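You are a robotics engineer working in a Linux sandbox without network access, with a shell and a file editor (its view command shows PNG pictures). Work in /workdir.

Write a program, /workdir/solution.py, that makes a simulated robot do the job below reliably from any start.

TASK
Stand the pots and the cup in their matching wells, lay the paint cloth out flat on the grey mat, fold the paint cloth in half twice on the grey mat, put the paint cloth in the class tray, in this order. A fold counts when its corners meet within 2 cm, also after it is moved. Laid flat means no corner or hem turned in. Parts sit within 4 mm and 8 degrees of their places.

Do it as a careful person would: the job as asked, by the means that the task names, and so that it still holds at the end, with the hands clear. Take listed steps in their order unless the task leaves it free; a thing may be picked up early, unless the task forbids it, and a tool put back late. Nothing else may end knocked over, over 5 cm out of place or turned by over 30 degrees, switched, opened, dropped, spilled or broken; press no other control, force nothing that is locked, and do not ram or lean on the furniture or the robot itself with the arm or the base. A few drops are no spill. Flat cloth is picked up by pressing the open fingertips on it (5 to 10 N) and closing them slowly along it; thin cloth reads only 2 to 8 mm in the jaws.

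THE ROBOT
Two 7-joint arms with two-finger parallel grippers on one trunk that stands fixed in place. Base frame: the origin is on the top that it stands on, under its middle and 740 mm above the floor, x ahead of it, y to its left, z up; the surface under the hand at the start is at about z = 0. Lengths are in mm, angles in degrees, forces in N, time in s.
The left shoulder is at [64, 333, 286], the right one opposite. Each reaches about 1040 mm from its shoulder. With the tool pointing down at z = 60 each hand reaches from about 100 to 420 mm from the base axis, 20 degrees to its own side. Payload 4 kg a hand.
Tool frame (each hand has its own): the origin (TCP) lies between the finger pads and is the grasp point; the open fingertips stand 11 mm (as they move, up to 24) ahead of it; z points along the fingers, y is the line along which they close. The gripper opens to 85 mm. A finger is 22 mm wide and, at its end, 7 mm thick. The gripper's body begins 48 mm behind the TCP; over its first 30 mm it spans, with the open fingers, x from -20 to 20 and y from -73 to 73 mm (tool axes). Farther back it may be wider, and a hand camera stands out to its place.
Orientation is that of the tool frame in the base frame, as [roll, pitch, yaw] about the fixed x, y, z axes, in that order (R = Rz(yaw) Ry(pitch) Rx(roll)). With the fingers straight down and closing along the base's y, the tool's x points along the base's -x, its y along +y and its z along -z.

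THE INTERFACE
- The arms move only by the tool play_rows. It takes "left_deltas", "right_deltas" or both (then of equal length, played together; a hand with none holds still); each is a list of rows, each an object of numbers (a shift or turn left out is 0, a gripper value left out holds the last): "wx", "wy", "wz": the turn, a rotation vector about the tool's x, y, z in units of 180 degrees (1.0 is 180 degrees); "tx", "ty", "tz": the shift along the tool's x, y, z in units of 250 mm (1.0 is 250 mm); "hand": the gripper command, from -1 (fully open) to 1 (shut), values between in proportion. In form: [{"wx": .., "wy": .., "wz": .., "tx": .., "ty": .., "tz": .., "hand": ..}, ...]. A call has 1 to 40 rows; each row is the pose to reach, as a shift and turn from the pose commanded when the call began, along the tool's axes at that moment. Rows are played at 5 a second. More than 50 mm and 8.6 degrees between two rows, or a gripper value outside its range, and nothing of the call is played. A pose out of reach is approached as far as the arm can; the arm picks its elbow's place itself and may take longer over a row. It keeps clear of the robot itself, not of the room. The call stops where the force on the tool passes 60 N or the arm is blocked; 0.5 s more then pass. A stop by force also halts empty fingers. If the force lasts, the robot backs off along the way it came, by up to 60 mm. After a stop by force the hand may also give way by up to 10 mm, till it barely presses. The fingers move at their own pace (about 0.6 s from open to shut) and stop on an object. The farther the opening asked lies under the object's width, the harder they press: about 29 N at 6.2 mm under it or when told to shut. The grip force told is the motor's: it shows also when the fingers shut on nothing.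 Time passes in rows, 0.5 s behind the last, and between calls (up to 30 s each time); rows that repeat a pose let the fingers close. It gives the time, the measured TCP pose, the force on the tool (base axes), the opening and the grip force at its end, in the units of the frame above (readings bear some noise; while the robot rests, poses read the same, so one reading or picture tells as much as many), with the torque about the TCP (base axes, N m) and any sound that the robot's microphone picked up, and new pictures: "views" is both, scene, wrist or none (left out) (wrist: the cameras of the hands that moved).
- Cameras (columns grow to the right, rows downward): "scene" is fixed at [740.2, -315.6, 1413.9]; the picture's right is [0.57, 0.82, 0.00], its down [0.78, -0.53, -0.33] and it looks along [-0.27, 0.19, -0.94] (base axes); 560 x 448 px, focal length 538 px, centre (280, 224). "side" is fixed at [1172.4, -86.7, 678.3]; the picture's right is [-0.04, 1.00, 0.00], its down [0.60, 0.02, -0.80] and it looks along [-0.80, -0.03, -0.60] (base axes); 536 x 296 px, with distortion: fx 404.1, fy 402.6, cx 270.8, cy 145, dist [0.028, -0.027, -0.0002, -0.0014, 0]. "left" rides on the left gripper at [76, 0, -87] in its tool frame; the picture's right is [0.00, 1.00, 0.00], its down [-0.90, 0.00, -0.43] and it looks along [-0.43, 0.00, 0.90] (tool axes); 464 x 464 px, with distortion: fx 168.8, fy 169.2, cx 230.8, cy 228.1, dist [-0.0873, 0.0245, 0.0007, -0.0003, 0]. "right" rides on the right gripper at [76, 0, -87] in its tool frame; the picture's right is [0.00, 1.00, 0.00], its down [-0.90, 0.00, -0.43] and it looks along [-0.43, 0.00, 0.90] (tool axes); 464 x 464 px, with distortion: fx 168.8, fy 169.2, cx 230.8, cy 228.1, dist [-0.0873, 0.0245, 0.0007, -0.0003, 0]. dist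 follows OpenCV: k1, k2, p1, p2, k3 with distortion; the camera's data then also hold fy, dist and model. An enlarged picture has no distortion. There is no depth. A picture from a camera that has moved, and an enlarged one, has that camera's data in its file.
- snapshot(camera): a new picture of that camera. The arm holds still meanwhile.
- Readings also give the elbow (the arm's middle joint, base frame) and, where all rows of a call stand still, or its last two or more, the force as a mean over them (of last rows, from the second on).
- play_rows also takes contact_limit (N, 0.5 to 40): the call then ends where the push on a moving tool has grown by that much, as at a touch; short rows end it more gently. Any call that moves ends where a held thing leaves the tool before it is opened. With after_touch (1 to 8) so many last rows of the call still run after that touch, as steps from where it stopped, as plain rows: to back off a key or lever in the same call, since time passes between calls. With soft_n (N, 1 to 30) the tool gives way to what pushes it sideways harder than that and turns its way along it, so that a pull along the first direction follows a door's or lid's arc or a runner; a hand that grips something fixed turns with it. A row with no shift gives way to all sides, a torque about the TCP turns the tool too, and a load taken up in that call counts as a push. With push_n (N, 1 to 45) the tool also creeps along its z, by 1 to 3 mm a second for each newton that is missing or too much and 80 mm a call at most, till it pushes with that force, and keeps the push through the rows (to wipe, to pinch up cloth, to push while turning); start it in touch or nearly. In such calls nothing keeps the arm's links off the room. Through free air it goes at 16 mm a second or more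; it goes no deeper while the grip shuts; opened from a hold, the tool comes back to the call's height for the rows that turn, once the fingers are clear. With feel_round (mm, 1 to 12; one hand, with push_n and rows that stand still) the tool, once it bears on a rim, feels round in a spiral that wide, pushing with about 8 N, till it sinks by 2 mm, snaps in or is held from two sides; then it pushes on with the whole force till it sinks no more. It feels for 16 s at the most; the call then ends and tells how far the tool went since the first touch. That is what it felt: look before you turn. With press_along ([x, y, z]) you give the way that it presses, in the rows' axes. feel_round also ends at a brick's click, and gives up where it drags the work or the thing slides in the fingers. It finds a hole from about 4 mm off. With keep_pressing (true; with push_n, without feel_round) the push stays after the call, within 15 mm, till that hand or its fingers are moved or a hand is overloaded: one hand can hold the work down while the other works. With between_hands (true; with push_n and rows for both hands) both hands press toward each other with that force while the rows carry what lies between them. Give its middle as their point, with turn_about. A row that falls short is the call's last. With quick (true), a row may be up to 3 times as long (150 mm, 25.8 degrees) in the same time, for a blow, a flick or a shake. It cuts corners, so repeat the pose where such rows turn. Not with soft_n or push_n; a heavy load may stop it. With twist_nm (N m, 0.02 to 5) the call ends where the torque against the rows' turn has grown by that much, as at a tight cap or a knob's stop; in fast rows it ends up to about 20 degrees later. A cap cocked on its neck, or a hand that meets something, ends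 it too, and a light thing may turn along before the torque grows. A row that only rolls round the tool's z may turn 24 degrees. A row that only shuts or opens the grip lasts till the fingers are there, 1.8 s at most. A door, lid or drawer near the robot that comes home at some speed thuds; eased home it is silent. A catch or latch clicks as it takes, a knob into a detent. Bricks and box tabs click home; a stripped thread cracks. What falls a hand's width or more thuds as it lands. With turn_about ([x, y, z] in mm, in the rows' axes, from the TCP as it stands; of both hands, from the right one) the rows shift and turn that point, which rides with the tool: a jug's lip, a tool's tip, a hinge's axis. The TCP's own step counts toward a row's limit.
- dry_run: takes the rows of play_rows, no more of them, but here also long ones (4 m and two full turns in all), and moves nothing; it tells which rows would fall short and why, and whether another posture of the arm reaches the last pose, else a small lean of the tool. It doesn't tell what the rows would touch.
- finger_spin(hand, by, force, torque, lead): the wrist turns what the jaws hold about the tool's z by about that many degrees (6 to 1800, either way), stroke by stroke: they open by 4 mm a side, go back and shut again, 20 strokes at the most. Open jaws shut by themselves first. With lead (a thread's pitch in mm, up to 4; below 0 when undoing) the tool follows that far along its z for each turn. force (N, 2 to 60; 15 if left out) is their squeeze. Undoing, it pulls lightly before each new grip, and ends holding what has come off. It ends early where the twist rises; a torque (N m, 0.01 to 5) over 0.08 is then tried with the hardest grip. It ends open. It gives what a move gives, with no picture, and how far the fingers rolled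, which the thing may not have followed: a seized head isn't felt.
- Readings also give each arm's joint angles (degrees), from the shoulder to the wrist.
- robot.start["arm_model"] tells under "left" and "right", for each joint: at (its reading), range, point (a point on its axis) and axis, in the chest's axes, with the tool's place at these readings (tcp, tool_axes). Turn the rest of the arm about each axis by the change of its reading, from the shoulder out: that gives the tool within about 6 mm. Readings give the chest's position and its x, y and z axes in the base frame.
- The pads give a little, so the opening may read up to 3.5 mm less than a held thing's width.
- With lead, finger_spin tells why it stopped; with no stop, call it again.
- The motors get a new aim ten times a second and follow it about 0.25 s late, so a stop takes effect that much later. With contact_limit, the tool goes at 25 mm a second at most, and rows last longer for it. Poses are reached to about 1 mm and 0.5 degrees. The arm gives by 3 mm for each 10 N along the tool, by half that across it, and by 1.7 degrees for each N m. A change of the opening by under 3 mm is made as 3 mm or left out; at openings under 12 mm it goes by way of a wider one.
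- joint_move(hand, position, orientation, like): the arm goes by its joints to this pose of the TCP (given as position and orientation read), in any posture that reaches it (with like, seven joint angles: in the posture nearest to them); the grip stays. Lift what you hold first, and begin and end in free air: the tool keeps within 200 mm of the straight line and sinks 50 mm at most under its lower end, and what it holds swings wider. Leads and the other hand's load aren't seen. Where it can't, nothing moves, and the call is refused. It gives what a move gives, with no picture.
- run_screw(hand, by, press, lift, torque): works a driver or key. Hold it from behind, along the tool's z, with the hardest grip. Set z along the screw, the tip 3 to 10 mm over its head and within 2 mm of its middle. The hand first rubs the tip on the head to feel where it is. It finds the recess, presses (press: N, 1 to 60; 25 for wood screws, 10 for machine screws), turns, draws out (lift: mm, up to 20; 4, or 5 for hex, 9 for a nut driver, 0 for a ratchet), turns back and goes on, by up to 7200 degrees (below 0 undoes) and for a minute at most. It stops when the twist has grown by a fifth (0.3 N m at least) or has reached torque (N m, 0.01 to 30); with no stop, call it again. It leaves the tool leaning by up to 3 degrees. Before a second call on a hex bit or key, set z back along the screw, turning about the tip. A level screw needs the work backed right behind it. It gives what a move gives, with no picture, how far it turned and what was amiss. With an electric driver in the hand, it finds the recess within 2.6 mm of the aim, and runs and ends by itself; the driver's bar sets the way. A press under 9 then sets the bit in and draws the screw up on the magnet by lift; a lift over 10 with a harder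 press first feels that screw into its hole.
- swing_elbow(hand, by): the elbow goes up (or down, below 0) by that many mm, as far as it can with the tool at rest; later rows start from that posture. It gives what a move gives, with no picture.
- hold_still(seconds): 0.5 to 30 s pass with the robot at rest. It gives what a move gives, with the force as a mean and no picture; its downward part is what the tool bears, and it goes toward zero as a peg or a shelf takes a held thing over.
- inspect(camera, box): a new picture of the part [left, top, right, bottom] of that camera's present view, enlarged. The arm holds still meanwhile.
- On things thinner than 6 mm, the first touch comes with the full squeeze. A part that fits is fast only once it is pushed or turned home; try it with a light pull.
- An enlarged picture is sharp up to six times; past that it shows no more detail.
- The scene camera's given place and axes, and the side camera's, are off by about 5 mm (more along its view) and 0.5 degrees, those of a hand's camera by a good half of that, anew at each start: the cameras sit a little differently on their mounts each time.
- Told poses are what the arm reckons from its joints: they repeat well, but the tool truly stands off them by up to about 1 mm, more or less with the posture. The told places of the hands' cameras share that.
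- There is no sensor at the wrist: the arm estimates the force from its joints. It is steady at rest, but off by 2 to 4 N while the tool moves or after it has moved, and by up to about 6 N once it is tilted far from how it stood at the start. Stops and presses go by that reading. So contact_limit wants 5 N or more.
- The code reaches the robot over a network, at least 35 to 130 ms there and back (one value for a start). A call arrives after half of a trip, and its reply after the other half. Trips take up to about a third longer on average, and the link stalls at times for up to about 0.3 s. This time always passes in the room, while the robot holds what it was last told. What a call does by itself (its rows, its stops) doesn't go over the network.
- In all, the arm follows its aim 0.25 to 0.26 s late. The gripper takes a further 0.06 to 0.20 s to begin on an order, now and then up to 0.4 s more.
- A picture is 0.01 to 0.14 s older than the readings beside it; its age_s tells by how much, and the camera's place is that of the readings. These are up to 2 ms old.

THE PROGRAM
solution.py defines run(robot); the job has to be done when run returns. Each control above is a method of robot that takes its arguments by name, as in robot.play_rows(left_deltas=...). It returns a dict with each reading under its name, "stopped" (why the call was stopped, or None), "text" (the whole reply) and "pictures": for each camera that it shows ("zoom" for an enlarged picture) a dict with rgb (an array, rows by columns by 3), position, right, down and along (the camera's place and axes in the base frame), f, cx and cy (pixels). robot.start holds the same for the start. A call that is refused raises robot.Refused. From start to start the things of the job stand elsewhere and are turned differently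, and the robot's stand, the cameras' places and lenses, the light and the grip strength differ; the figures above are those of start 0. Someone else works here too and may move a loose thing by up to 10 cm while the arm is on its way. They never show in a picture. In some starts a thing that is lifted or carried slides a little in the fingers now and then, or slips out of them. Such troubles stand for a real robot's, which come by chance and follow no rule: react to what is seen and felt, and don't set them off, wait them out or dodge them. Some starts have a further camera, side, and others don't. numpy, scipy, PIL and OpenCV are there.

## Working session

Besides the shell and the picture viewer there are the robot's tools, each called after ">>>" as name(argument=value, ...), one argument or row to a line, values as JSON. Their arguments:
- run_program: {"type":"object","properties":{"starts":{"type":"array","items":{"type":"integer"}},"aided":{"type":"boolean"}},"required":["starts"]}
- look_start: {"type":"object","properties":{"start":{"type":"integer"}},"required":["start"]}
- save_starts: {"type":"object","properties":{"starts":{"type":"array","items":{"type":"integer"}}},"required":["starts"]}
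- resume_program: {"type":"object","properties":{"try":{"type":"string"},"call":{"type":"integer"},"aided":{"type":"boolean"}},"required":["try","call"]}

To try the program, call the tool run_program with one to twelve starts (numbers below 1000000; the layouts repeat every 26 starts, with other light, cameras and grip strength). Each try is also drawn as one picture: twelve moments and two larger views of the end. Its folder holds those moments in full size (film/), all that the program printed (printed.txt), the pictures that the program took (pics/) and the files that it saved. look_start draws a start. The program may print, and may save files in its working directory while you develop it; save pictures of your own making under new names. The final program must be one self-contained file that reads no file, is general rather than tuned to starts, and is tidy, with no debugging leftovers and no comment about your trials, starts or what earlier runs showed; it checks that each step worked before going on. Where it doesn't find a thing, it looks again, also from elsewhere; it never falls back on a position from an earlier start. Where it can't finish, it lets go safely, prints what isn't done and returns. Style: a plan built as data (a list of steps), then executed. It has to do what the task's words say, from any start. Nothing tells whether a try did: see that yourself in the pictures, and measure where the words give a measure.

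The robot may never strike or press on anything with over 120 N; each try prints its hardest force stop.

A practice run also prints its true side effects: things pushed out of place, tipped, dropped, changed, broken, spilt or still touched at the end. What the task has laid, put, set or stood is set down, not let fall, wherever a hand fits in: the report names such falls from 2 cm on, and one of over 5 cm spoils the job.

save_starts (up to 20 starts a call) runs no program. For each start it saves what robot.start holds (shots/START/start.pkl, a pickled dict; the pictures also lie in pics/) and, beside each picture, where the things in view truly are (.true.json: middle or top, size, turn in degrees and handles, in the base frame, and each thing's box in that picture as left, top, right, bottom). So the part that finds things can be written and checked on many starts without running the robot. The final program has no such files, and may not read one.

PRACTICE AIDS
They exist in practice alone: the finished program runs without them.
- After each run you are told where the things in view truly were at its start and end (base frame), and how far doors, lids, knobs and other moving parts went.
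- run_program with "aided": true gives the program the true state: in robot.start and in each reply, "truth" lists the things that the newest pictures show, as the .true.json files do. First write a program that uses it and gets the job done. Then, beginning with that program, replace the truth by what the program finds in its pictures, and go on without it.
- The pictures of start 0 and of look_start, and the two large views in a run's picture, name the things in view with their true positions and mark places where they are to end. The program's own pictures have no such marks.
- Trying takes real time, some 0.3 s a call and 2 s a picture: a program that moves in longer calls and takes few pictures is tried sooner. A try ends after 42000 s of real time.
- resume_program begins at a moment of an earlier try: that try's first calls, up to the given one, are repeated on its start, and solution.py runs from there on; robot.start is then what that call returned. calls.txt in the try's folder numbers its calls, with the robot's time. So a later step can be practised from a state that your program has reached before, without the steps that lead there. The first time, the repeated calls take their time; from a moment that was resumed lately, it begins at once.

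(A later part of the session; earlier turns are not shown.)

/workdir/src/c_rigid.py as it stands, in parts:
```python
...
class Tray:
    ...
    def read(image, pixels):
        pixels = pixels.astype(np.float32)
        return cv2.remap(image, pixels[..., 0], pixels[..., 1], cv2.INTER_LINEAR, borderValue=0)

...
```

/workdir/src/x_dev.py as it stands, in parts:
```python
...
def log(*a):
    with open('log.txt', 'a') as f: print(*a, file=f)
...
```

>>> run_program(
  starts=[154,131,132,135,137,138,143,145,147,150,153,155],
  aided=true,
)

```text
start 154: the program ran to its end; ended at 855 s after 347 calls; force stops 0; side effects: none; picture: runs/047_start154/film.png
truly, at the start (base frame, mm): white class paint pot middle [22.0, -188.0, 22.0], turned -115.0 degrees; yellow class paint pot middle [367.0, -135.0, 22.0], turned 32.0 degrees; red class paint pot middle [534.0, -142.0, 22.0], turned -72.0 degrees; blue class paint pot middle [139.0, -184.0, 22.0], turned -2.0 degrees; black class paint pot middle [295.0, -111.0, 22.0], turned -123.0 degrees; green rinsing cup middle [438.0, -111.0, 30.0], turned -105.0 degrees; paint cloth middle [204.0, -347.0, 20.0], its own corners [[216.0, -355.0, 1.0], [126.0, -438.0, 2.0], [300.0, -403.0, 1.0], [201.0, -192.0, 1.0]], 28% lying open; grey mat top [360.0, 170.0, 0.0], turned -90.0 degrees; class tray top [472.0, -312.0, 6.0], turned -90.0 degrees; class tray middle [445.0, -312.0, 10.0], turned -90.0 degrees
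truly, at the end (base frame, mm): white class paint pot middle [353.0, -213.0, 28.0], turned -2.0 degrees; yellow class paint pot middle [353.0, -250.0, 28.0], turned 32.0 degrees; red class paint pot middle [353.0, -288.0, 28.0], turned -72.0 degrees; blue class paint pot middle [353.0, -326.0, 28.0], turned -3.0 degrees; black class paint pot middle [353.0, -364.0, 28.0], turned -120.0 degrees; green rinsing cup middle [355.0, -406.0, 36.0], turned -105.0 degrees; paint cloth middle [280.0, 152.0, 4.0], its own corners [[338.0, -12.0, 1.0], [340.0, 181.0, 4.0], [358.0, 219.0, 1.0], [315.0, -1.0, 1.0]], 37% lying open; grey mat top [360.0, 170.0, 0.0], turned -90.0 degrees; class tray top [472.0, -312.0, 6.0], turned -90.0 degrees; folded teal t-shirt middle [481.0, 555.0, 31.0], turned -89.0 degrees; folded teal t-shirt middle [480.0, 547.0, 10.0], turned -91.0 degrees; teal t-shirt middle [225.0, 563.0, 31.0], its own corners (two of the hem, then the upper outer ends) [[147.0, 556.0, 1.0], [219.0, 566.0, 1.0], [275.0, 462.0, 1.0], [171.0, 638.0, 1.0]], the middle of its top edge [309.0, 539.0, 5.0], 20% lying open; class tray middle [445.0, -312.0, 10.0], turned -90.0 degrees
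Stopped: time. Not done: lay the cloth flat on the mat; fold the cloth once; fold the cloth a second time; put the cloth in the tray; see that the pots and the cup still stand in their wells

start 131: the program ran to its end; ended at 818 s after 334 calls; force stops 0; side effects: none; picture: runs/047_start131/film.png
truly, at the start (base frame, mm): white class paint pot middle [107.0, -225.0, 22.0], turned -111.0 degrees; yellow class paint pot middle [238.0, -199.0, 22.0], turned -129.0 degrees; red class paint pot middle [68.0, -90.0, 22.0], turned 123.0 degrees; blue class paint pot middle [411.0, -154.0, 22.0], turned -61.0 degrees; black class paint pot middle [322.0, -134.0, 22.0], turned -113.0 degrees; green rinsing cup middle [565.0, -134.0, 30.0], turned -89.0 degrees; paint cloth middle [245.0, -337.0, 22.0], its own corners [[265.0, -333.0, 1.0], [189.0, -408.0, 1.0], [326.0, -391.0, 1.0], [267.0, -185.0, 5.0]], 27% lying open; grey mat top [410.0, 170.0, 0.0], turned -90.0 degrees; class tray top [522.0, -312.0, 6.0], turned -90.0 degrees; class tray middle [495.0, -312.0, 10.0], turned -90.0 degrees
truly, at the end (base frame, mm): white class paint pot middle [406.0, -212.0, 28.0], turned -112.0 degrees; yellow class paint pot middle [405.0, -252.0, 28.0], turned -100.0 degrees; red class paint pot middle [406.0, -289.0, 28.0], turned 142.0 degrees; blue class paint pot middle [406.0, -327.0, 28.0], turned -62.0 degrees; black class paint pot middle [405.0, -366.0, 28.0], turned -113.0 degrees; green rinsing cup middle [407.0, -406.0, 36.0], turned -90.0 degrees; paint cloth middle [525.0, -315.0, 10.0], its own corners [[466.0, -221.0, 7.0], [472.0, -215.0, 12.0], [475.0, -213.0, 11.0], [477.0, -211.0, 7.0]], 26% lying open; grey mat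 top [410.0, 170.0, 0.0], turned -90.0 degrees; class tray top [524.0, -313.0, 6.0], turned -90.0 degrees; teal t-shirt middle [275.0, 563.0, 31.0], its own corners (two of the hem, then the upper outer ends) [[197.0, 556.0, 1.0], [269.0, 566.0, 1.0], [325.0, 462.0, 1.0], [221.0, 638.0, 1.0]], the middle of its top edge [359.0, 539.0, 5.0], 20% lying open; folded teal t-shirt middle [531.0, 555.0, 31.0], turned -89.0 degrees; folded teal t-shirt middle [530.0, 547.0, 10.0], turned -91.0 degrees; class tray middle [497.0, -313.0, 10.0], turned -90.0 degrees

start 132: the program ran to its end; ended at 801 s after 324 calls; force stops 0; side effects: none; picture: runs/047_start132/film.png
truly, at the start (base frame, mm): white class paint pot middle [363.0, -70.0, 22.0], turned -87.0 degrees; yellow class paint pot middle [197.0, -161.0, 22.0], turned -43.0 degrees; red class paint pot middle [608.0, -68.0, 22.0], turned -25.0 degrees; blue class paint pot middle [234.0, -65.0, 22.0], turned -83.0 degrees; black class paint pot middle [296.0, -84.0, 22.0], turned -132.0 degrees; green rinsing cup middle [521.0, -66.0, 30.0], turned -178.0 degrees; paint cloth middle [229.0, -322.0, 22.0], its own corners [[240.0, -328.0, 1.0], [128.0, -376.0, 2.0], [305.0, -412.0, 1.0], [307.0, -189.0, 1.0]], 29% lying open; grey mat top [410.0, 220.0, 0.0], turned -90.0 degrees; class tray top [522.0, -262.0, 6.0], turned -90.0 degrees; class tray middle [495.0, -262.0, 10.0], turned -90.0 degrees
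truly, at the end (base frame, mm): white class paint pot middle [406.0, -163.0, 28.0], turned -87.0 degrees; yellow class paint pot middle [405.0, -201.0, 28.0], turned -44.0 degrees; red class paint pot middle [406.0, -239.0, 28.0], turned -25.0 degrees; blue class paint pot middle [406.0, -276.0, 28.0], turned -82.0 degrees; black class paint pot middle [406.0, -314.0, 28.0], turned -163.0 degrees; green rinsing cup middle [408.0, -356.0, 36.0], turned -156.0 degrees; paint cloth middle [331.0, 159.0, 10.0], its own corners [[441.0, -8.0, 3.0], [322.0, 345.0, 1.0], [319.0, 352.0, 1.0], [264.0, -7.0, 8.0]], 39% lying open; grey mat top [410.0, 220.0, 0.0], turned -90.0 degrees; class tray top [524.0, -262.0, 6.0], turned -90.0 degrees; teal t-shirt middle [275.0, 613.0, 31.0], its own corners (two of the hem, then the upper outer ends) [[197.0, 606.0, 1.0], [269.0, 616.0, 1.0], [325.0, 512.0, 1.0], [221.0, 688.0, 1.0]], the middle of its top edge [359.0, 589.0, 5.0], 20% lying open; folded teal t-shirt middle [531.0, 605.0, 31.0], turned -89.0 degrees; folded teal t-shirt middle [530.0, 597.0, 10.0], turned -91.0 degrees; class tray middle [497.0, -262.0, 10.0], turned -90.0 degrees
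Stopped: time. Not done: lay the cloth flat on the mat; fold the cloth once; fold the cloth a second time; put the cloth in the tray; see that the pots and the cup still stand in their wells

start 135: the program ran to its end; ended at 826 s after 362 calls; force stops 0; side effects: none; picture: runs/047_start135/film.png
truly, at the start (base frame, mm): white class paint pot middle [204.0, -192.0, 22.0], turned 88.0 degrees; yellow class paint pot middle [373.0, -123.0, 22.0], turned 57.0 degrees; red class paint pot middle [487.0, -133.0, 22.0], turned -114.0 degrees; blue class paint pot middle [69.0, -111.0, 22.0], turned 149.0 degrees; black class paint pot middle [287.0, -138.0, 22.0], turned -106.0 degrees; green rinsing cup middle [651.0, -127.0, 30.0], turned -101.0 degrees; paint cloth middle [243.0, -375.0, 22.0], its own corners [[257.0, -384.0, 1.0], [166.0, -437.0, 1.0], [329.0, -409.0, 1.0], [273.0, -213.0, 2.0]], 29% lying open; grey mat top [410.0, 170.0, 0.0], turned -90.0 degrees; class tray top [522.0, -312.0, 6.0], turned -90.0 degrees; class tray middle [495.0, -312.0, 10.0], turned -90.0 degrees
truly, at the end (base frame, mm): white class paint pot middle [404.0, -215.0, 28.0], turned 98.0 degrees; yellow class paint pot middle [404.0, -253.0, 28.0], turned 58.0 degrees; red class paint pot middle [404.0, -291.0, 28.0], turned -114.0 degrees; blue class paint pot middle [404.0, -329.0, 28.0], turned 170.0 degrees; black class paint pot middle [404.0, -367.0, 28.0], turned -106.0 degrees; green rinsing cup middle [405.0, -410.0, 36.0], turned -101.0 degrees; paint cloth middle [618.0, 131.0, -7.0], its own corners [[494.0, -70.0, 1.0], [477.0, 321.0, 1.0], [706.0, 327.0, -49.0], [717.0, -49.0, -50.0]], 82% lying open; grey mat top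 [410.0, 170.0, 0.0], turned -90.0 degrees; class tray top [522.0, -314.0, 6.0], turned -90.0 degrees; teal t-shirt middle [274.0, 563.0, 31.0], its own corners (two of the hem, then the upper outer ends) [[197.0, 556.0, 1.0], [269.0, 566.0, 1.0], [325.0, 462.0, 1.0], [220.0, 638.0, 1.0]], the middle of its top edge [359.0, 539.0, 5.0], 20% lying open; folded teal t-shirt middle [531.0, 555.0, 31.0], turned -89.0 degrees; folded teal t-shirt middle [530.0, 547.0, 10.0], turned -91.0 degrees; class tray middle [495.0, -315.0, 10.0], turned -90.0 degrees
Stopped: time. Not done: lay the cloth flat on the mat; fold the cloth once; fold the cloth a second time; put the cloth in the tray; see that the pots and the cup still stand in their wells

start 137: the program ran to its end; ended at 896 s after 349 calls; force stops 0; side effects: none; picture: runs/047_start137/film.png
truly, at the start (base frame, mm): white class paint pot middle [185.0, -191.0, 22.0], turned -121.0 degrees; yellow class paint pot middle [117.0, -45.0, 22.0], turned -12.0 degrees; red class paint pot middle [605.0, -163.0, 22.0], turned -13.0 degrees; blue class paint pot middle [-2.0, -114.0, 22.0], turned 59.0 degrees; black class paint pot middle [246.0, -204.0, 22.0], turned -113.0 degrees; green rinsing cup middle [500.0, -189.0, 30.0], turned -98.0 degrees; paint cloth middle [263.0, -396.0, 22.0], its own corners [[289.0, -406.0, 1.0], [178.0, -483.0, 3.0], [347.0, -448.0, 1.0], [275.0, -240.0, 1.0]], 30% lying open; grey mat top [410.0, 120.0, 0.0], turned -90.0 degrees; class tray top [522.0, -362.0, 6.0], turned -90.0 degrees; class tray middle [495.0, -362.0, 10.0], turned -90.0 degrees
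truly, at the end (base frame, mm): white class paint pot middle [403.0, -260.0, 28.0], turned -101.0 degrees; yellow class paint pot middle [402.0, -298.0, 28.0], turned 58.0 degrees; red class paint pot middle [403.0, -338.0, 28.0], turned -13.0 degrees; blue class paint pot middle [403.0, -375.0, 28.0], turned 117.0 degrees; black class paint pot middle [402.0, -412.0, 28.0], turned -72.0 degrees; green rinsing cup middle [403.0, -456.0, 36.0], turned -98.0 degrees; paint cloth middle [386.0, 94.0, 22.0], its own corners [[442.0, 110.0, 1.0], [439.0, 106.0, 2.0], [423.0, 68.0, 1.0], [444.0, 132.0, 1.0]], 16% lying open; grey mat top [410.0, 120.0, 0.0], turned -90.0 degrees; class tray top [522.0, -361.0, 6.0], turned -90.0 degrees; teal t-shirt middle [275.0, 513.0, 31.0], its own corners (two of the hem, then the upper outer ends) [[197.0, 506.0, 1.0], [269.0, 516.0, 1.0], [325.0, 412.0, 1.0], [221.0, 588.0, 1.0]], the middle of its top edge [359.0, 489.0, 5.0], 20% lying open; folded teal t-shirt middle [531.0, 505.0, 31.0], turned -89.0 degrees; class tray middle [495.0, -361.0, 10.0], turned -90.0 degrees; folded teal t-shirt middle [530.0, 497.0, 10.0], turned -91.0 degrees
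Stopped: time. Not done: fold the cloth a second time; put the cloth in the tray; see that the pots and the cup still stand in their wells

start 138: the program ran to its end; ended at 732 s after 295 calls; force stops 0; side effects: none; picture: runs/047_start138/film.png
truly, at the start (base frame, mm): white class paint pot middle [358.0, -126.0, 22.0], turned -65.0 degrees; yellow class paint pot middle [181.0, -221.0, 22.0], turned -147.0 degrees; red class paint pot middle [432.0, -144.0, 22.0], turned -127.0 degrees; blue class paint pot middle [281.0, -115.0, 22.0], turned 45.0 degrees; black class paint pot middle [583.0, -137.0, 22.0], turned 12.0 degrees; green rinsing cup middle [520.0, -131.0, 30.0], turned -80.0 degrees; paint cloth middle [249.0, -365.0, 23.0], its own corners [[258.0, -368.0, 1.0], [165.0, -433.0, 4.0], [336.0, -397.0, 1.0], [287.0, -205.0, 1.0]], 27% lying open; grey mat top [410.0, 170.0, 0.0], turned -90.0 degrees; class tray top [522.0, -312.0, 6.0], turned -90.0 degrees; class tray middle [495.0, -312.0, 10.0], turned -90.0 degrees
truly, at the end (base frame, mm): white class paint pot middle [399.0, -214.0, 28.0], turned -65.0 degrees; yellow class paint pot middle [398.0, -251.0, 28.0], turned -130.0 degrees; red class paint pot middle [397.0, -289.0, 28.0], turned -128.0 degrees; blue class paint pot middle [397.0, -327.0, 28.0], turned 43.0 degrees; black class paint pot middle [396.0, -366.0, 28.0], turned 9.0 degrees; green rinsing cup middle [397.0, -407.0, 36.0], turned -111.0 degrees; paint cloth middle [513.0, -312.0, 10.0], its own corners [[447.0, -223.0, 7.0], [452.0, -214.0, 13.0], [453.0, -213.0, 9.0], [456.0, -213.0, 7.0]], 27% lying open; grey mat top [410.0, 170.0, 0.0], turned -90.0 degrees; class tray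 top [516.0, -316.0, 6.0], turned -91.0 degrees; teal t-shirt middle [274.0, 563.0, 31.0], its own corners (two of the hem, then the upper outer ends) [[197.0, 556.0, 1.0], [269.0, 566.0, 1.0], [325.0, 462.0, 1.0], [220.0, 638.0, 1.0]], the middle of its top edge [359.0, 539.0, 5.0], 20% lying open; folded teal t-shirt middle [531.0, 555.0, 31.0], turned -89.0 degrees; folded teal t-shirt middle [530.0, 547.0, 10.0], turned -91.0 degrees; class tray middle [489.0, -315.0, 10.0], turned -91.0 degrees

start 143: the program ran to its end; ended at 826 s after 370 calls; force stops 0; side effects: none; picture: runs/047_start143/film.png
truly, at the start (base frame, mm): white class paint pot middle [305.0, -159.0, 22.0], turned -113.0 degrees; yellow class paint pot middle [204.0, -222.0, 22.0], turned -140.0 degrees; red class paint pot middle [371.0, -145.0, 22.0], turned -104.0 degrees; blue class paint pot middle [84.0, 64.0, 22.0], turned -81.0 degrees; black class paint pot middle [90.0, -58.0, 22.0], turned -130.0 degrees; green rinsing cup middle [543.0, -123.0, 30.0], turned 70.0 degrees; paint cloth middle [273.0, -345.0, 19.0], its own corners [[287.0, -344.0, 1.0], [193.0, -434.0, 4.0], [363.0, -382.0, 1.0], [282.0, -192.0, 1.0]], 28% lying open; grey mat top [410.0, 170.0, 0.0], turned -90.0 degrees; class tray top [522.0, -312.0, 6.0], turned -90.0 degrees; class tray middle [495.0, -312.0, 10.0], turned -90.0 degrees
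truly, at the end (base frame, mm): white class paint pot middle [404.0, -213.0, 28.0], turned -113.0 degrees; yellow class paint pot middle [404.0, -251.0, 28.0], turned -110.0 degrees; red class paint pot middle [404.0, -288.0, 28.0], turned -93.0 degrees; blue class paint pot middle [405.0, -326.0, 28.0], turned -61.0 degrees; black class paint pot middle [405.0, -366.0, 28.0], turned -50.0 degrees; green rinsing cup middle [407.0, -407.0, 36.0], turned 70.0 degrees; paint cloth middle [371.0, 130.0, 4.0], its own corners [[468.0, 329.0, 2.0], [500.0, -55.0, 1.0], [288.0, -67.0, 1.0], [356.0, 308.0, 10.0]], 68% lying open; grey mat top [410.0, 170.0, 0.0], turned -90.0 degrees; class tray top [523.0, -312.0, 6.0], turned -90.0 degrees; teal t-shirt middle [275.0, 563.0, 31.0], its own corners (two of the hem, then the upper outer ends) [[197.0, 556.0, 1.0], [269.0, 566.0, 1.0], [325.0, 462.0, 1.0], [221.0, 638.0, 1.0]], the middle of its top edge [359.0, 539.0, 5.0], 20% lying open; folded teal t-shirt middle [531.0, 555.0, 31.0], turned -89.0 degrees; folded teal t-shirt middle [530.0, 547.0, 10.0], turned -91.0 degrees; class tray middle [496.0, -312.0, 10.0], turned -90.0 degrees
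Stopped: time. Not done: lay the cloth flat on the mat; fold the cloth once; fold the cloth a second time; put the cloth in the tray; see that the pots and the cup still stand in their wells

start 145: the program ran to its end; ended at 859 s after 327 calls; force stops 0; side effects: none; picture: runs/047_start145/film.png
truly, at the start (base frame, mm): white class paint pot middle [195.0, -310.0, 22.0], turned -137.0 degrees; yellow class paint pot middle [62.0, -104.0, 22.0], turned -33.0 degrees; red class paint pot middle [135.0, -85.0, 22.0], turned 97.0 degrees; blue class paint pot middle [244.0, -156.0, 22.0], turned -112.0 degrees; black class paint pot middle [561.0, -119.0, 22.0], turned -37.0 degrees; green rinsing cup middle [378.0, -139.0, 30.0], turned -85.0 degrees; paint cloth middle [262.0, -329.0, 19.0], its own corners [[285.0, -328.0, 1.0], [197.0, -439.0, 3.0], [343.0, -396.0, 1.0], [261.0, -169.0, 1.0]], 29% lying open; grey mat top [410.0, 170.0, 0.0], turned -90.0 degrees; class tray top [522.0, -312.0, 6.0], turned -90.0 degrees; class tray middle [495.0, -312.0, 10.0], turned -90.0 degrees
truly, at the end (base frame, mm): white class paint pot middle [403.0, -212.0, 28.0], turned -97.0 degrees; yellow class paint pot middle [404.0, -250.0, 28.0], turned -3.0 degrees; red class paint pot middle [404.0, -288.0, 28.0], turned 96.0 degrees; blue class paint pot middle [404.0, -326.0, 28.0], turned -112.0 degrees; black class paint pot middle [404.0, -364.0, 28.0], turned -37.0 degrees; green rinsing cup middle [405.0, -406.0, 36.0], turned -86.0 degrees; paint cloth middle [510.0, 125.0, 1.0], its own corners [[643.0, 323.0, 1.0], [648.0, -61.0, 1.0], [376.0, -73.0, 1.0], [371.0, 313.0, 15.0]], 99% lying open; grey mat top [410.0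, 170.0, 0.0], turned -90.0 degrees; class tray top [522.0, -312.0, 6.0], turned -90.0 degrees; teal t-shirt middle [274.0, 563.0, 31.0], its own corners (two of the hem, then the upper outer ends) [[197.0, 556.0, 1.0], [269.0, 566.0, 1.0], [325.0, 462.0, 1.0], [220.0, 638.0, 1.0]], the middle of its top edge [359.0, 539.0, 5.0], 20% lying open; folded teal t-shirt middle [531.0, 555.0, 31.0], turned -89.0 degrees; folded teal t-shirt middle [530.0, 547.0, 10.0], turned -91.0 degrees; class tray middle [495.0, -312.0, 10.0], turned -90.0 degrees
Stopped: time. Not done: lay the cloth flat on the mat; fold the cloth once; fold the cloth a second time; put the cloth in the tray; see that the pots and the cup still stand in their wells

start 147: the program ran to its end; ended at 796 s after 346 calls; force stops 0; side effects: none; picture: runs/047_start147/film.png
truly, at the start (base frame, mm): white class paint pot middle [257.0, 75.0, 22.0], turned -154.0 degrees; yellow class paint pot middle [232.0, -147.0, 22.0], turned 147.0 degrees; red class paint pot middle [448.0, -111.0, 22.0], turned -85.0 degrees; blue class paint pot middle [364.0, -141.0, 22.0], turned 141.0 degrees; black class paint pot middle [136.0, -195.0, 22.0], turned 6.0 degrees; green rinsing cup middle [534.0, -134.0, 30.0], turned -123.0 degrees; paint cloth middle [274.0, -324.0, 20.0], its own corners [[289.0, -325.0, 1.0], [191.0, -411.0, 3.0], [359.0, -381.0, 1.0], [281.0, -161.0, 1.0]], 31% lying open; grey mat top [410.0, 170.0, 0.0], turned -90.0 degrees; class tray top [522.0, -312.0, 6.0], turned -90.0 degrees; class tray middle [495.0, -312.0, 10.0], turned -90.0 degrees
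truly, at the end (base frame, mm): white class paint pot middle [406.0, -213.0, 28.0], turned -155.0 degrees; yellow class paint pot middle [406.0, -252.0, 28.0], turned 145.0 degrees; red class paint pot middle [405.0, -288.0, 28.0], turned -87.0 degrees; blue class paint pot middle [405.0, -327.0, 28.0], turned 141.0 degrees; black class paint pot middle [405.0, -366.0, 28.0], turned 5.0 degrees; green rinsing cup middle [405.0, -407.0, 36.0], turned -116.0 degrees; paint cloth middle [373.0, 125.0, 4.0], its own corners [[472.0, -72.0, 1.0], [473.0, 317.0, 2.0], [294.0, 319.0, 1.0], [284.0, -62.0, 1.0]], 68% lying open; grey mat top [410.0, 170.0, 0.0], turned -90.0 degrees; class tray top [524.0, -314.0, 6.0], turned -90.0 degrees; teal t-shirt middle [275.0, 563.0, 31.0], its own corners (two of the hem, then the upper outer ends) [[197.0, 556.0, 1.0], [269.0, 566.0, 1.0], [325.0, 462.0, 1.0], [221.0, 638.0, 1.0]], the middle of its top edge [359.0, 539.0, 5.0], 20% lying open; folded teal t-shirt middle [531.0, 555.0, 31.0], turned -89.0 degrees; folded teal t-shirt middle [530.0, 547.0, 10.0], turned -91.0 degrees; class tray middle [497.0, -314.0, 10.0], turned -90.0 degrees
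Stopped: time. Not done: lay the cloth flat on the mat; fold the cloth once; fold the cloth a second time; put the cloth in the tray; see that the pots and the cup still stand in their wells

start 150: the program ran to its end; ended at 855 s after 393 calls; force stops 0; side effects: none; picture: runs/047_start150/film.png
truly, at the start (base frame, mm): white class paint pot middle [226.0, -123.0, 22.0], turned 115.0 degrees; yellow class paint pot middle [110.0, -214.0, 22.0], turned -74.0 degrees; red class paint pot middle [536.0, -146.0, 22.0], turned 14.0 degrees; blue class paint pot middle [106.0, -146.0, 22.0], turned -71.0 degrees; black class paint pot middle [310.0, -153.0, 22.0], turned 64.0 degrees; green rinsing cup middle [433.0, -111.0, 30.0], turned -119.0 degrees; paint cloth middle [273.0, -333.0, 22.0], its own corners [[284.0, -326.0, 1.0], [182.0, -408.0, 3.0], [357.0, -364.0, 1.0], [315.0, -174.0, 1.0]], 30% lying open; grey mat top [410.0, 170.0, 0.0], turned -90.0 degrees; class tray top [522.0, -312.0, 6.0], turned -90.0 degrees; class tray middle [495.0, -312.0, 10.0], turned -90.0 degrees
truly, at the end (base frame, mm): white class paint pot middle [402.0, -213.0, 28.0], turned 115.0 degrees; yellow class paint pot middle [402.0, -251.0, 28.0], turned -75.0 degrees; red class paint pot middle [402.0, -288.0, 28.0], turned 13.0 degrees; blue class paint pot middle [402.0, -327.0, 28.0], turned -61.0 degrees; black class paint pot middle [403.0, -365.0, 28.0], turned 64.0 degrees; green rinsing cup middle [406.0, -407.0, 36.0], turned -119.0 degrees; paint cloth middle [375.0, 115.0, 5.0], its own corners [[480.0, 311.0, 1.0], [490.0, -81.0, 1.0], [321.0, -69.0, 1.0], [298.0, 303.0, 1.0]], 65% lying open; grey mat top [410.0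, 170.0, 0.0], turned -90.0 degrees; class tray top [522.0, -312.0, 6.0], turned -90.0 degrees; teal t-shirt middle [275.0, 563.0, 31.0], its own corners (two of the hem, then the upper outer ends) [[197.0, 556.0, 1.0], [269.0, 566.0, 1.0], [325.0, 462.0, 1.0], [221.0, 638.0, 1.0]], the middle of its top edge [359.0, 539.0, 5.0], 20% lying open; folded teal t-shirt middle [531.0, 555.0, 31.0], turned -89.0 degrees; folded teal t-shirt middle [530.0, 547.0, 10.0], turned -91.0 degrees; class tray middle [495.0, -312.0, 10.0], turned -90.0 degrees
Stopped: time. Not done: lay the cloth flat on the mat; fold the cloth once; fold the cloth a second time; put the cloth in the tray; see that the pots and the cup still stand in their wells

start 153: the program ran to its end; ended at 842 s after 361 calls; force stops 0; side effects: none; picture: runs/047_start153/film.png
truly, at the start (base frame, mm): white class paint pot middle [380.0, -257.0, 22.0], turned 97.0 degrees; yellow class paint pot middle [177.0, -342.0, 22.0], turned -142.0 degrees; red class paint pot middle [468.0, -256.0, 22.0], turned -100.0 degrees; blue class paint pot middle [56.0, -142.0, 22.0], turned 165.0 degrees; black class paint pot middle [236.0, -287.0, 22.0], turned 20.0 degrees; green rinsing cup middle [609.0, -220.0, 30.0], turned 96.0 degrees; paint cloth middle [268.0, -467.0, 24.0], its own corners [[279.0, -467.0, 1.0], [181.0, -535.0, 4.0], [360.0, -507.0, 1.0], [314.0, -317.0, 1.0]], 27% lying open; grey mat top [410.0, 70.0, 0.0], turned -90.0 degrees; class tray top [522.0, -412.0, 6.0], turned -90.0 degrees; class tray middle [495.0, -412.0, 10.0], turned -90.0 degrees
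truly, at the end (base frame, mm): white class paint pot middle [405.0, -312.0, 28.0], turned 97.0 degrees; yellow class paint pot middle [405.0, -350.0, 28.0], turned -72.0 degrees; red class paint pot middle [405.0, -388.0, 28.0], turned -101.0 degrees; blue class paint pot middle [404.0, -425.0, 28.0], turned -165.0 degrees; black class paint pot middle [405.0, -465.0, 28.0], turned 70.0 degrees; green rinsing cup middle [407.0, -506.0, 36.0], turned 95.0 degrees; paint cloth middle [338.0, 76.0, 9.0], its own corners [[375.0, 215.0, 1.0], [235.0, -118.0, 1.0], [476.0, -68.0, 1.0], [405.0, 229.0, 1.0]], 49% lying open; grey mat top [410.0, 70.0, 0.0], turned -90.0 degrees; class tray top [523.0, -412.0, 6.0], turned -90.0 degrees; class tray middle [496.0, -412.0, 10.0], turned -90.0 degrees; teal t-shirt middle [274.0, 463.0, 31.0], its own corners (two of the hem, then the upper outer ends) [[197.0, 456.0, 1.0], [269.0, 466.0, 1.0], [325.0, 362.0, 1.0], [220.0, 538.0, 1.0]], the middle of its top edge [359.0, 439.0, 5.0], 20% lying open; folded teal t-shirt middle [531.0, 455.0, 31.0], turned -89.0 degrees; folded teal t-shirt middle [530.0, 447.0, 10.0], turned -91.0 degrees
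Stopped: time. Not done: lay the cloth flat on the mat; fold the cloth once; fold the cloth a second time; put the cloth in the tray; see that the pots and the cup still stand in their wells

start 155: the program ran to its end; ended at 899 s after 354 calls; force stops 0; side effects: none; picture: runs/047_start155/film.png
truly, at the start (base frame, mm): white class paint pot middle [21.0, -197.0, 22.0], turned 125.0 degrees; yellow class paint pot middle [68.0, -52.0, 22.0], turned 20.0 degrees; red class paint pot middle [557.0, -180.0, 22.0], turned 42.0 degrees; blue class paint pot middle [106.0, -170.0, 22.0], turned 109.0 degrees; black class paint pot middle [307.0, -207.0, 22.0], turned -84.0 degrees; green rinsing cup middle [382.0, -164.0, 30.0], turned 55.0 degrees; paint cloth middle [182.0, -384.0, 24.0], its own corners [[195.0, -380.0, 1.0], [97.0, -451.0, 3.0], [266.0, -420.0, 1.0], [229.0, -237.0, 1.0]], 26% lying open; grey mat top [360.0, 120.0, 0.0], turned -90.0 degrees; class tray top [472.0, -362.0, 6.0], turned -90.0 degrees; class tray middle [445.0, -362.0, 10.0], turned -90.0 degrees
truly, at the end (base frame, mm): white class paint pot middle [353.0, -261.0, 28.0], turned 124.0 degrees; yellow class paint pot middle [353.0, -300.0, 28.0], turned -26.0 degrees; red class paint pot middle [353.0, -337.0, 28.0], turned 41.0 degrees; blue class paint pot middle [353.0, -377.0, 28.0], turned 109.0 degrees; black class paint pot middle [353.0, -414.0, 28.0], turned -73.0 degrees; green rinsing cup middle [355.0, -455.0, 36.0], turned 56.0 degrees; paint cloth middle [296.0, 102.0, 7.0], its own corners [[312.0, -101.0, 1.0], [243.0, 280.0, 1.0], [411.0, 280.0, 9.0], [343.0, 28.0, 18.0]], 41% lying open; grey mat top [360.0, 120.0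, 0.0], turned -90.0 degrees; class tray top [472.0, -362.0, 6.0], turned -90.0 degrees; folded teal t-shirt middle [481.0, 505.0, 31.0], turned -89.0 degrees; folded teal t-shirt middle [480.0, 497.0, 10.0], turned -91.0 degrees; class tray middle [445.0, -362.0, 10.0], turned -90.0 degrees; teal t-shirt middle [225.0, 513.0, 31.0], its own corners (two of the hem, then the upper outer ends) [[147.0, 506.0, 1.0], [219.0, 516.0, 1.0], [275.0, 412.0, 1.0], [171.0, 588.0, 1.0]], the middle of its top edge [309.0, 489.0, 5.0], 20% lying open
Stopped: time. Not done: lay the cloth flat on the mat; fold the cloth once; fold the cloth a second time; put the cloth in the tray; see that the pots and the cup still stand in their wells
```

```bash
cd /workdir; cat > st2.py <<'E'
import sys,re,glob
for f in sorted(glob.glob(f'runs/{sys.argv[1]}_*/log.txt')):
    out=[f.split('start')[1][:-8]+':']; fold=False
    for l in open(f):
        l=l.rstrip().replace('np.float64','')
        if l.startswith('VARIANT'):
            V=eval(l[8:]); out.append(f"\n   <{V['drag']} cin{V['cin']} {'same' if V['same'] else 'low'}>")
        elif l.startswith('DONE stand the white'): out.append('pots '+l.split()[-1])
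        elif l.startswith('FLAT'): out.append('FLAT '+l[5:]); fold=True
        elif l.startswith('PINCH') and fold: out.append('p'+'/'.join(re.findall(r": \(([\d.]+)",l)))
        elif l.startswith('FOLDED'): out.append(re.sub(r' +',' ',l[14:]).replace('TRUE ','T').replace(', ',','))
        elif l.startswith('SETBACK'): out.append('SETBACK '+l.split()[-1]+'\n     '); fold=False
        elif l.startswith('MISHAP') and fold: out.append('!'+l[7:30])
        elif l.startswith('DONE see'): out.append('ALL DONE '+l.split()[-1]); fold=False
        elif l.startswith('DONE fold the cloth once'): fold=True
        elif l.startswith(('Traceback','END')): out.append(l)
    print(*out)
E
python3 st2.py 047
```

```text
131: 
   <40 cin15 same> pots 125.0 FLAT 267.7 0.99 p3.3/3.3 [ 4.3 2.7 11.7 2.7] 0.522 1.004 T(395,395,395) p3.5 p5.9 [2.6 6.8 2.9 8.4] 0.265 1.0 T(11,3,11) p6.4 [4.7 7.4 1.7 6.7] 0.266 1.004 T(7,4,9) ALL DONE 380.5 
   <40 cin20 low> FLAT 678.4 1.0 p4.0/3.3 [10.5 2.6 7.9 3.3] 0.52 0.995 T(390,392,396) p4.8 p4.4 [0. 6.6 8.9 9.1] 0.267 0.993 T(11,3,18) p7.7 [ 9.6 8.5 -1.6 2.9] 0.266 1.005 T(8,3,15) ALL DONE 815.4 END 818.2 7194
132: 
   <46 cin15 low> pots 165.7 FLAT 353.1 1.0 p2.8/3.2 [5. 3. 6.2 2. ] 0.518 1.003 T(393,390,394) p4.4 p6.0 [ 1.1 3.8 14.1 9. ] 0.271 0.996 T(17,17,18) p4.4 [ 9.7 14. 0.9 3.5] 0.268 0.993 T(15,11,25) ALL DONE 468.5 
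   <46 cin20 same> END 800.8 7531
135: 
   <34 cin15 same> pots 135.3 FLAT 366.9 1.0 p2.8/2.8 [ 9.5 3.1 11.9 0.9] 0.523 1.004 T(395,396,400) p2.0 p4.0 [ 6.7 6.2 14.2 32.5] 0.287 0.973 T(10,44,44) SETBACK 465.8
      [-246.1 66.1 -241.9 92.5] 0.287 0.969 T(10,44,44) END 826.2 7434
137: 
   <40 cin15 low> pots 148.9 FLAT 308.3 1.0 p3.2/4.1 [12. 1.7 2.3 1.1] 0.516 1.004 T(387,388,392) p2.0 p5.6 [-0.8 1.7 9.3 9.1] 0.262 0.99 T(11,1,12) p4.1 [12.7 7.2 -3.1 2.3] 0.264 0.997 T(11,8,14) SETBACK 431.8
      [15.2 11.5 -0.1 6.3] 0.274 0.996 T(11,8,14) [-240.8 71. -254.6 63.9] 0.272 0.995 T(11,8,14) FLAT 820.3 1.0 p2.8/2.8 [6.4 0.9 8.7 3.1] 0.519 1.003 T(396,387,396) p4.1 END 895.6 7600
138: 
   <46 cin15 same> pots 152.7 FLAT 610.1 1.0 p2.4/2.8 [7.9 4.9 8.5 2.5] 0.526 1.003 T(397,398,398) p3.2 p6.4 [0.6 7.3 7.8 7. ] 0.267 1.002 T(15,4,17) p4.4 [ 6.3 6.8 -0.1 5.2] 0.266 1.008 T(10,3,13) ALL DONE 727.2 END 732.3 6195
143: 
   <34 cin20 low> pots 138.6 FLAT 361.8 0.99 p2.3/2.3 [6.7 5.5 4.8 0.9] 0.52 1.001 T(392,389,392) p5.2 p4.4 [-4.1 1.8 33.6 27.2] 0.284 0.964 T(49,32,56) SETBACK 442.2
      [-256.9 62. -221.2 85.8] 0.286 0.963 T(49,32,56) END 826.1 7529
145: 
   <40 cin20 same> pots 140.6 FLAT 584.4 1.0 p4.8/4.0 [6.6 2.3 8. 3.5] 0.522 1.004 T(397,392,398) p5.7 p5.7 [ 0. 5.1 12.7 11.5] 0.27 0.992 T(1,10,15) p6.1 [26.5 15.7 33.5 7.2] 0.289 0.896 T(2,38,45) SETBACK 709.3
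      [41.3 21.6 -0.8 9.6] 0.298 0.967 T(2,38,45) [-182.6 83.9 -161.4 67.8] 0.31 0.714 T(2,38,45) END 859.4 7431
147: 
   <46 cin20 low> pots 143.4 FLAT 469.4 0.99 p3.2/2.8 [4. 4.5 6.1 0. ] 0.517 1.005 T(394,391,395) p4.8 p4.8 [ 1.9 14.4 38.7 2. ] 0.292 0.983 T(51,28,55) SETBACK 554.1
      [-251.9 73.1 -216.1 61.7] 0.293 0.983 T(51,28,55) END 796.1 7509
150: 
   <34 cin20 same> pots 131.7 FLAT 436.9 1.0 p2.9/3.2 [0.8 5.4 9.6 0.2] 0.519 1.005 T(395,397,397) p5.2 p5.2 [0.2 3.6 5.5 8.1] 0.262 0.998 T(12,5,12) p4.4 [ 9.9 10.4 -2.6 1.2] 0.264 1.001 T(8,7,12) ALL DONE 577.4 
   <34 cin15 low> END 855.3 7524
153: 
   <40 cin20 low> pots 134.7 FLAT 425.5 1.0 p2.4/2.4 [6.9 4. 7. 2.1] 0.522 1.004 T(393,394,395) p5.2 p4.8 [1.1 5. 6.8 8.7] 0.266 0.999 T(14,2,14) p8.4 [22.2 12.5 -1.4 2.8] 0.277 0.992 T(25,3,29) SETBACK 554.9
      [25.7 17.8 1.2 4.7] 0.287 0.991 T(25,3,29) [-229.7 75.9 -253.5 65. ] 0.286 0.991 T(25,3,29) END 841.5 7498
154: 
   <34 cin15 low> pots 187.9 FLAT 316.6 0.99 p2.7/2.7 [4.9 4.4 3.3 2.2] 0.518 1.002 T(389,390,392) p4.5 p6.0 [2. 6.2 2.6 6. ] 0.262 0.999 T(6,5,9) p5.7 [ 4. 8.3 -1. 1.8] 0.261 1.009 T(2,3,7) ALL DONE 432.7 
   <34 cin20 same> FLAT 700.5 1.0 p2.7/2.7 [6.2 2.6 8.5 2.8] 0.521 1.003 T(396,393,396) p4.8 p3.6 [-0.3 3.9 5. 17.2] 0.267 0.997 T(5,21,39) SETBACK 788.5
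      [-253.5 63.3 -250. 77. ] 0.268 0.993 T(5,21,39) END 855.2 7575
155: 
   <46 cin20 same> pots 176.3 FLAT 352.2 1.0 p2.7/2.7 [3.4 2.1 9.7 2.9] 0.521 1.006 T(396,393,396) p4.0 p4.4 [3.1 5.7 4.5 8.4] 0.267 1.001 T(16,9,16) p6.1 [6.5 8.2 0.8 7.3] 0.269 1.01 T(12,6,12) ALL DONE 471.4 
   <46 cin15 low> END 899.4 7509
```

```bash
cd /workdir; cat > t30.py <<'E'
import sys,re,glob,cv2,numpy as np
# montage of the sights that precede FOLDED lines: args run:index ...
ims=[]
for a in sys.argv[2:]:
    s,k=a.split(':'); f=f'runs/{sys.argv[1]}_start{s}'; L=open(f+'/log.txt').read().split('\n'); ev=[]
    for l in L:
        if l.startswith('SIGHT'): n=int(l.split()[1]); t=re.search(r"\('(.*?)'",l)[1]
        if l.startswith('FOLDED'): ev.append((n,t))
    n,t=ev[int(k)]; print(a,n,t)
    im=cv2.resize(cv2.imread(f'{f}/sight{n:02d}.png'),(400,400),interpolation=cv2.INTER_CUBIC)[20:380,20:380].copy()
    cv2.putText(im,a,(5,20),0,0.7,(255,255,255),2); ims.append(im)
while len(ims)%4: ims.append(ims[0]*0)
cv2.imwrite('v/a.png',np.vstack([np.hstack(ims[i:i+4]) for i in range(0,len(ims),4)]))
E
python3 t30.py 047 135:1 143:1 147:1 154:4 145:2 153:2 132:2 137:2 131:1 132:1 145:1 153:1
```

```text
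135:1 10 [[615,127,2],[625,125,4],[651,103,4],[616,130,4]]
143:1 10 [[638,118,3],[598,147,2],[594,152,1],[618,131,1]]
147:1 15 [[642,89,1],[621,136,1],[620,139,3],[618,111,1]]
154:4 19 [[577,128,1],[580,124,2],[565,134,3],[547,144,1]]
145:2 19 [[463,-210,12],[465,-210,13],[435,-244,21],[464,-219,8]]
153:2 15 [[441,-333,7],[463,-322,7],[459,-314,8],[461,-312,9]]
132:2 10 [[450,-171,10],[462,-162,9],[445,-181,11],[454,-174,8]]
137:2 9 [[469,-262,7],[480,-265,18],[482,-257,14],[474,-257,12]]
131:1 7 [[608,137,2],[619,136,9],[619,135,8],[618,132,1]]
132:1 9 [[607,196,5],[620,185,3],[619,186,5],[602,189,2]]
145:1 18 [[616,144,4],[615,143,5],[603,151,17],[605,141,1]]
153:1 14 [[606,103,5],[600,90,1],[611,96,1],[613,96,2]]
```

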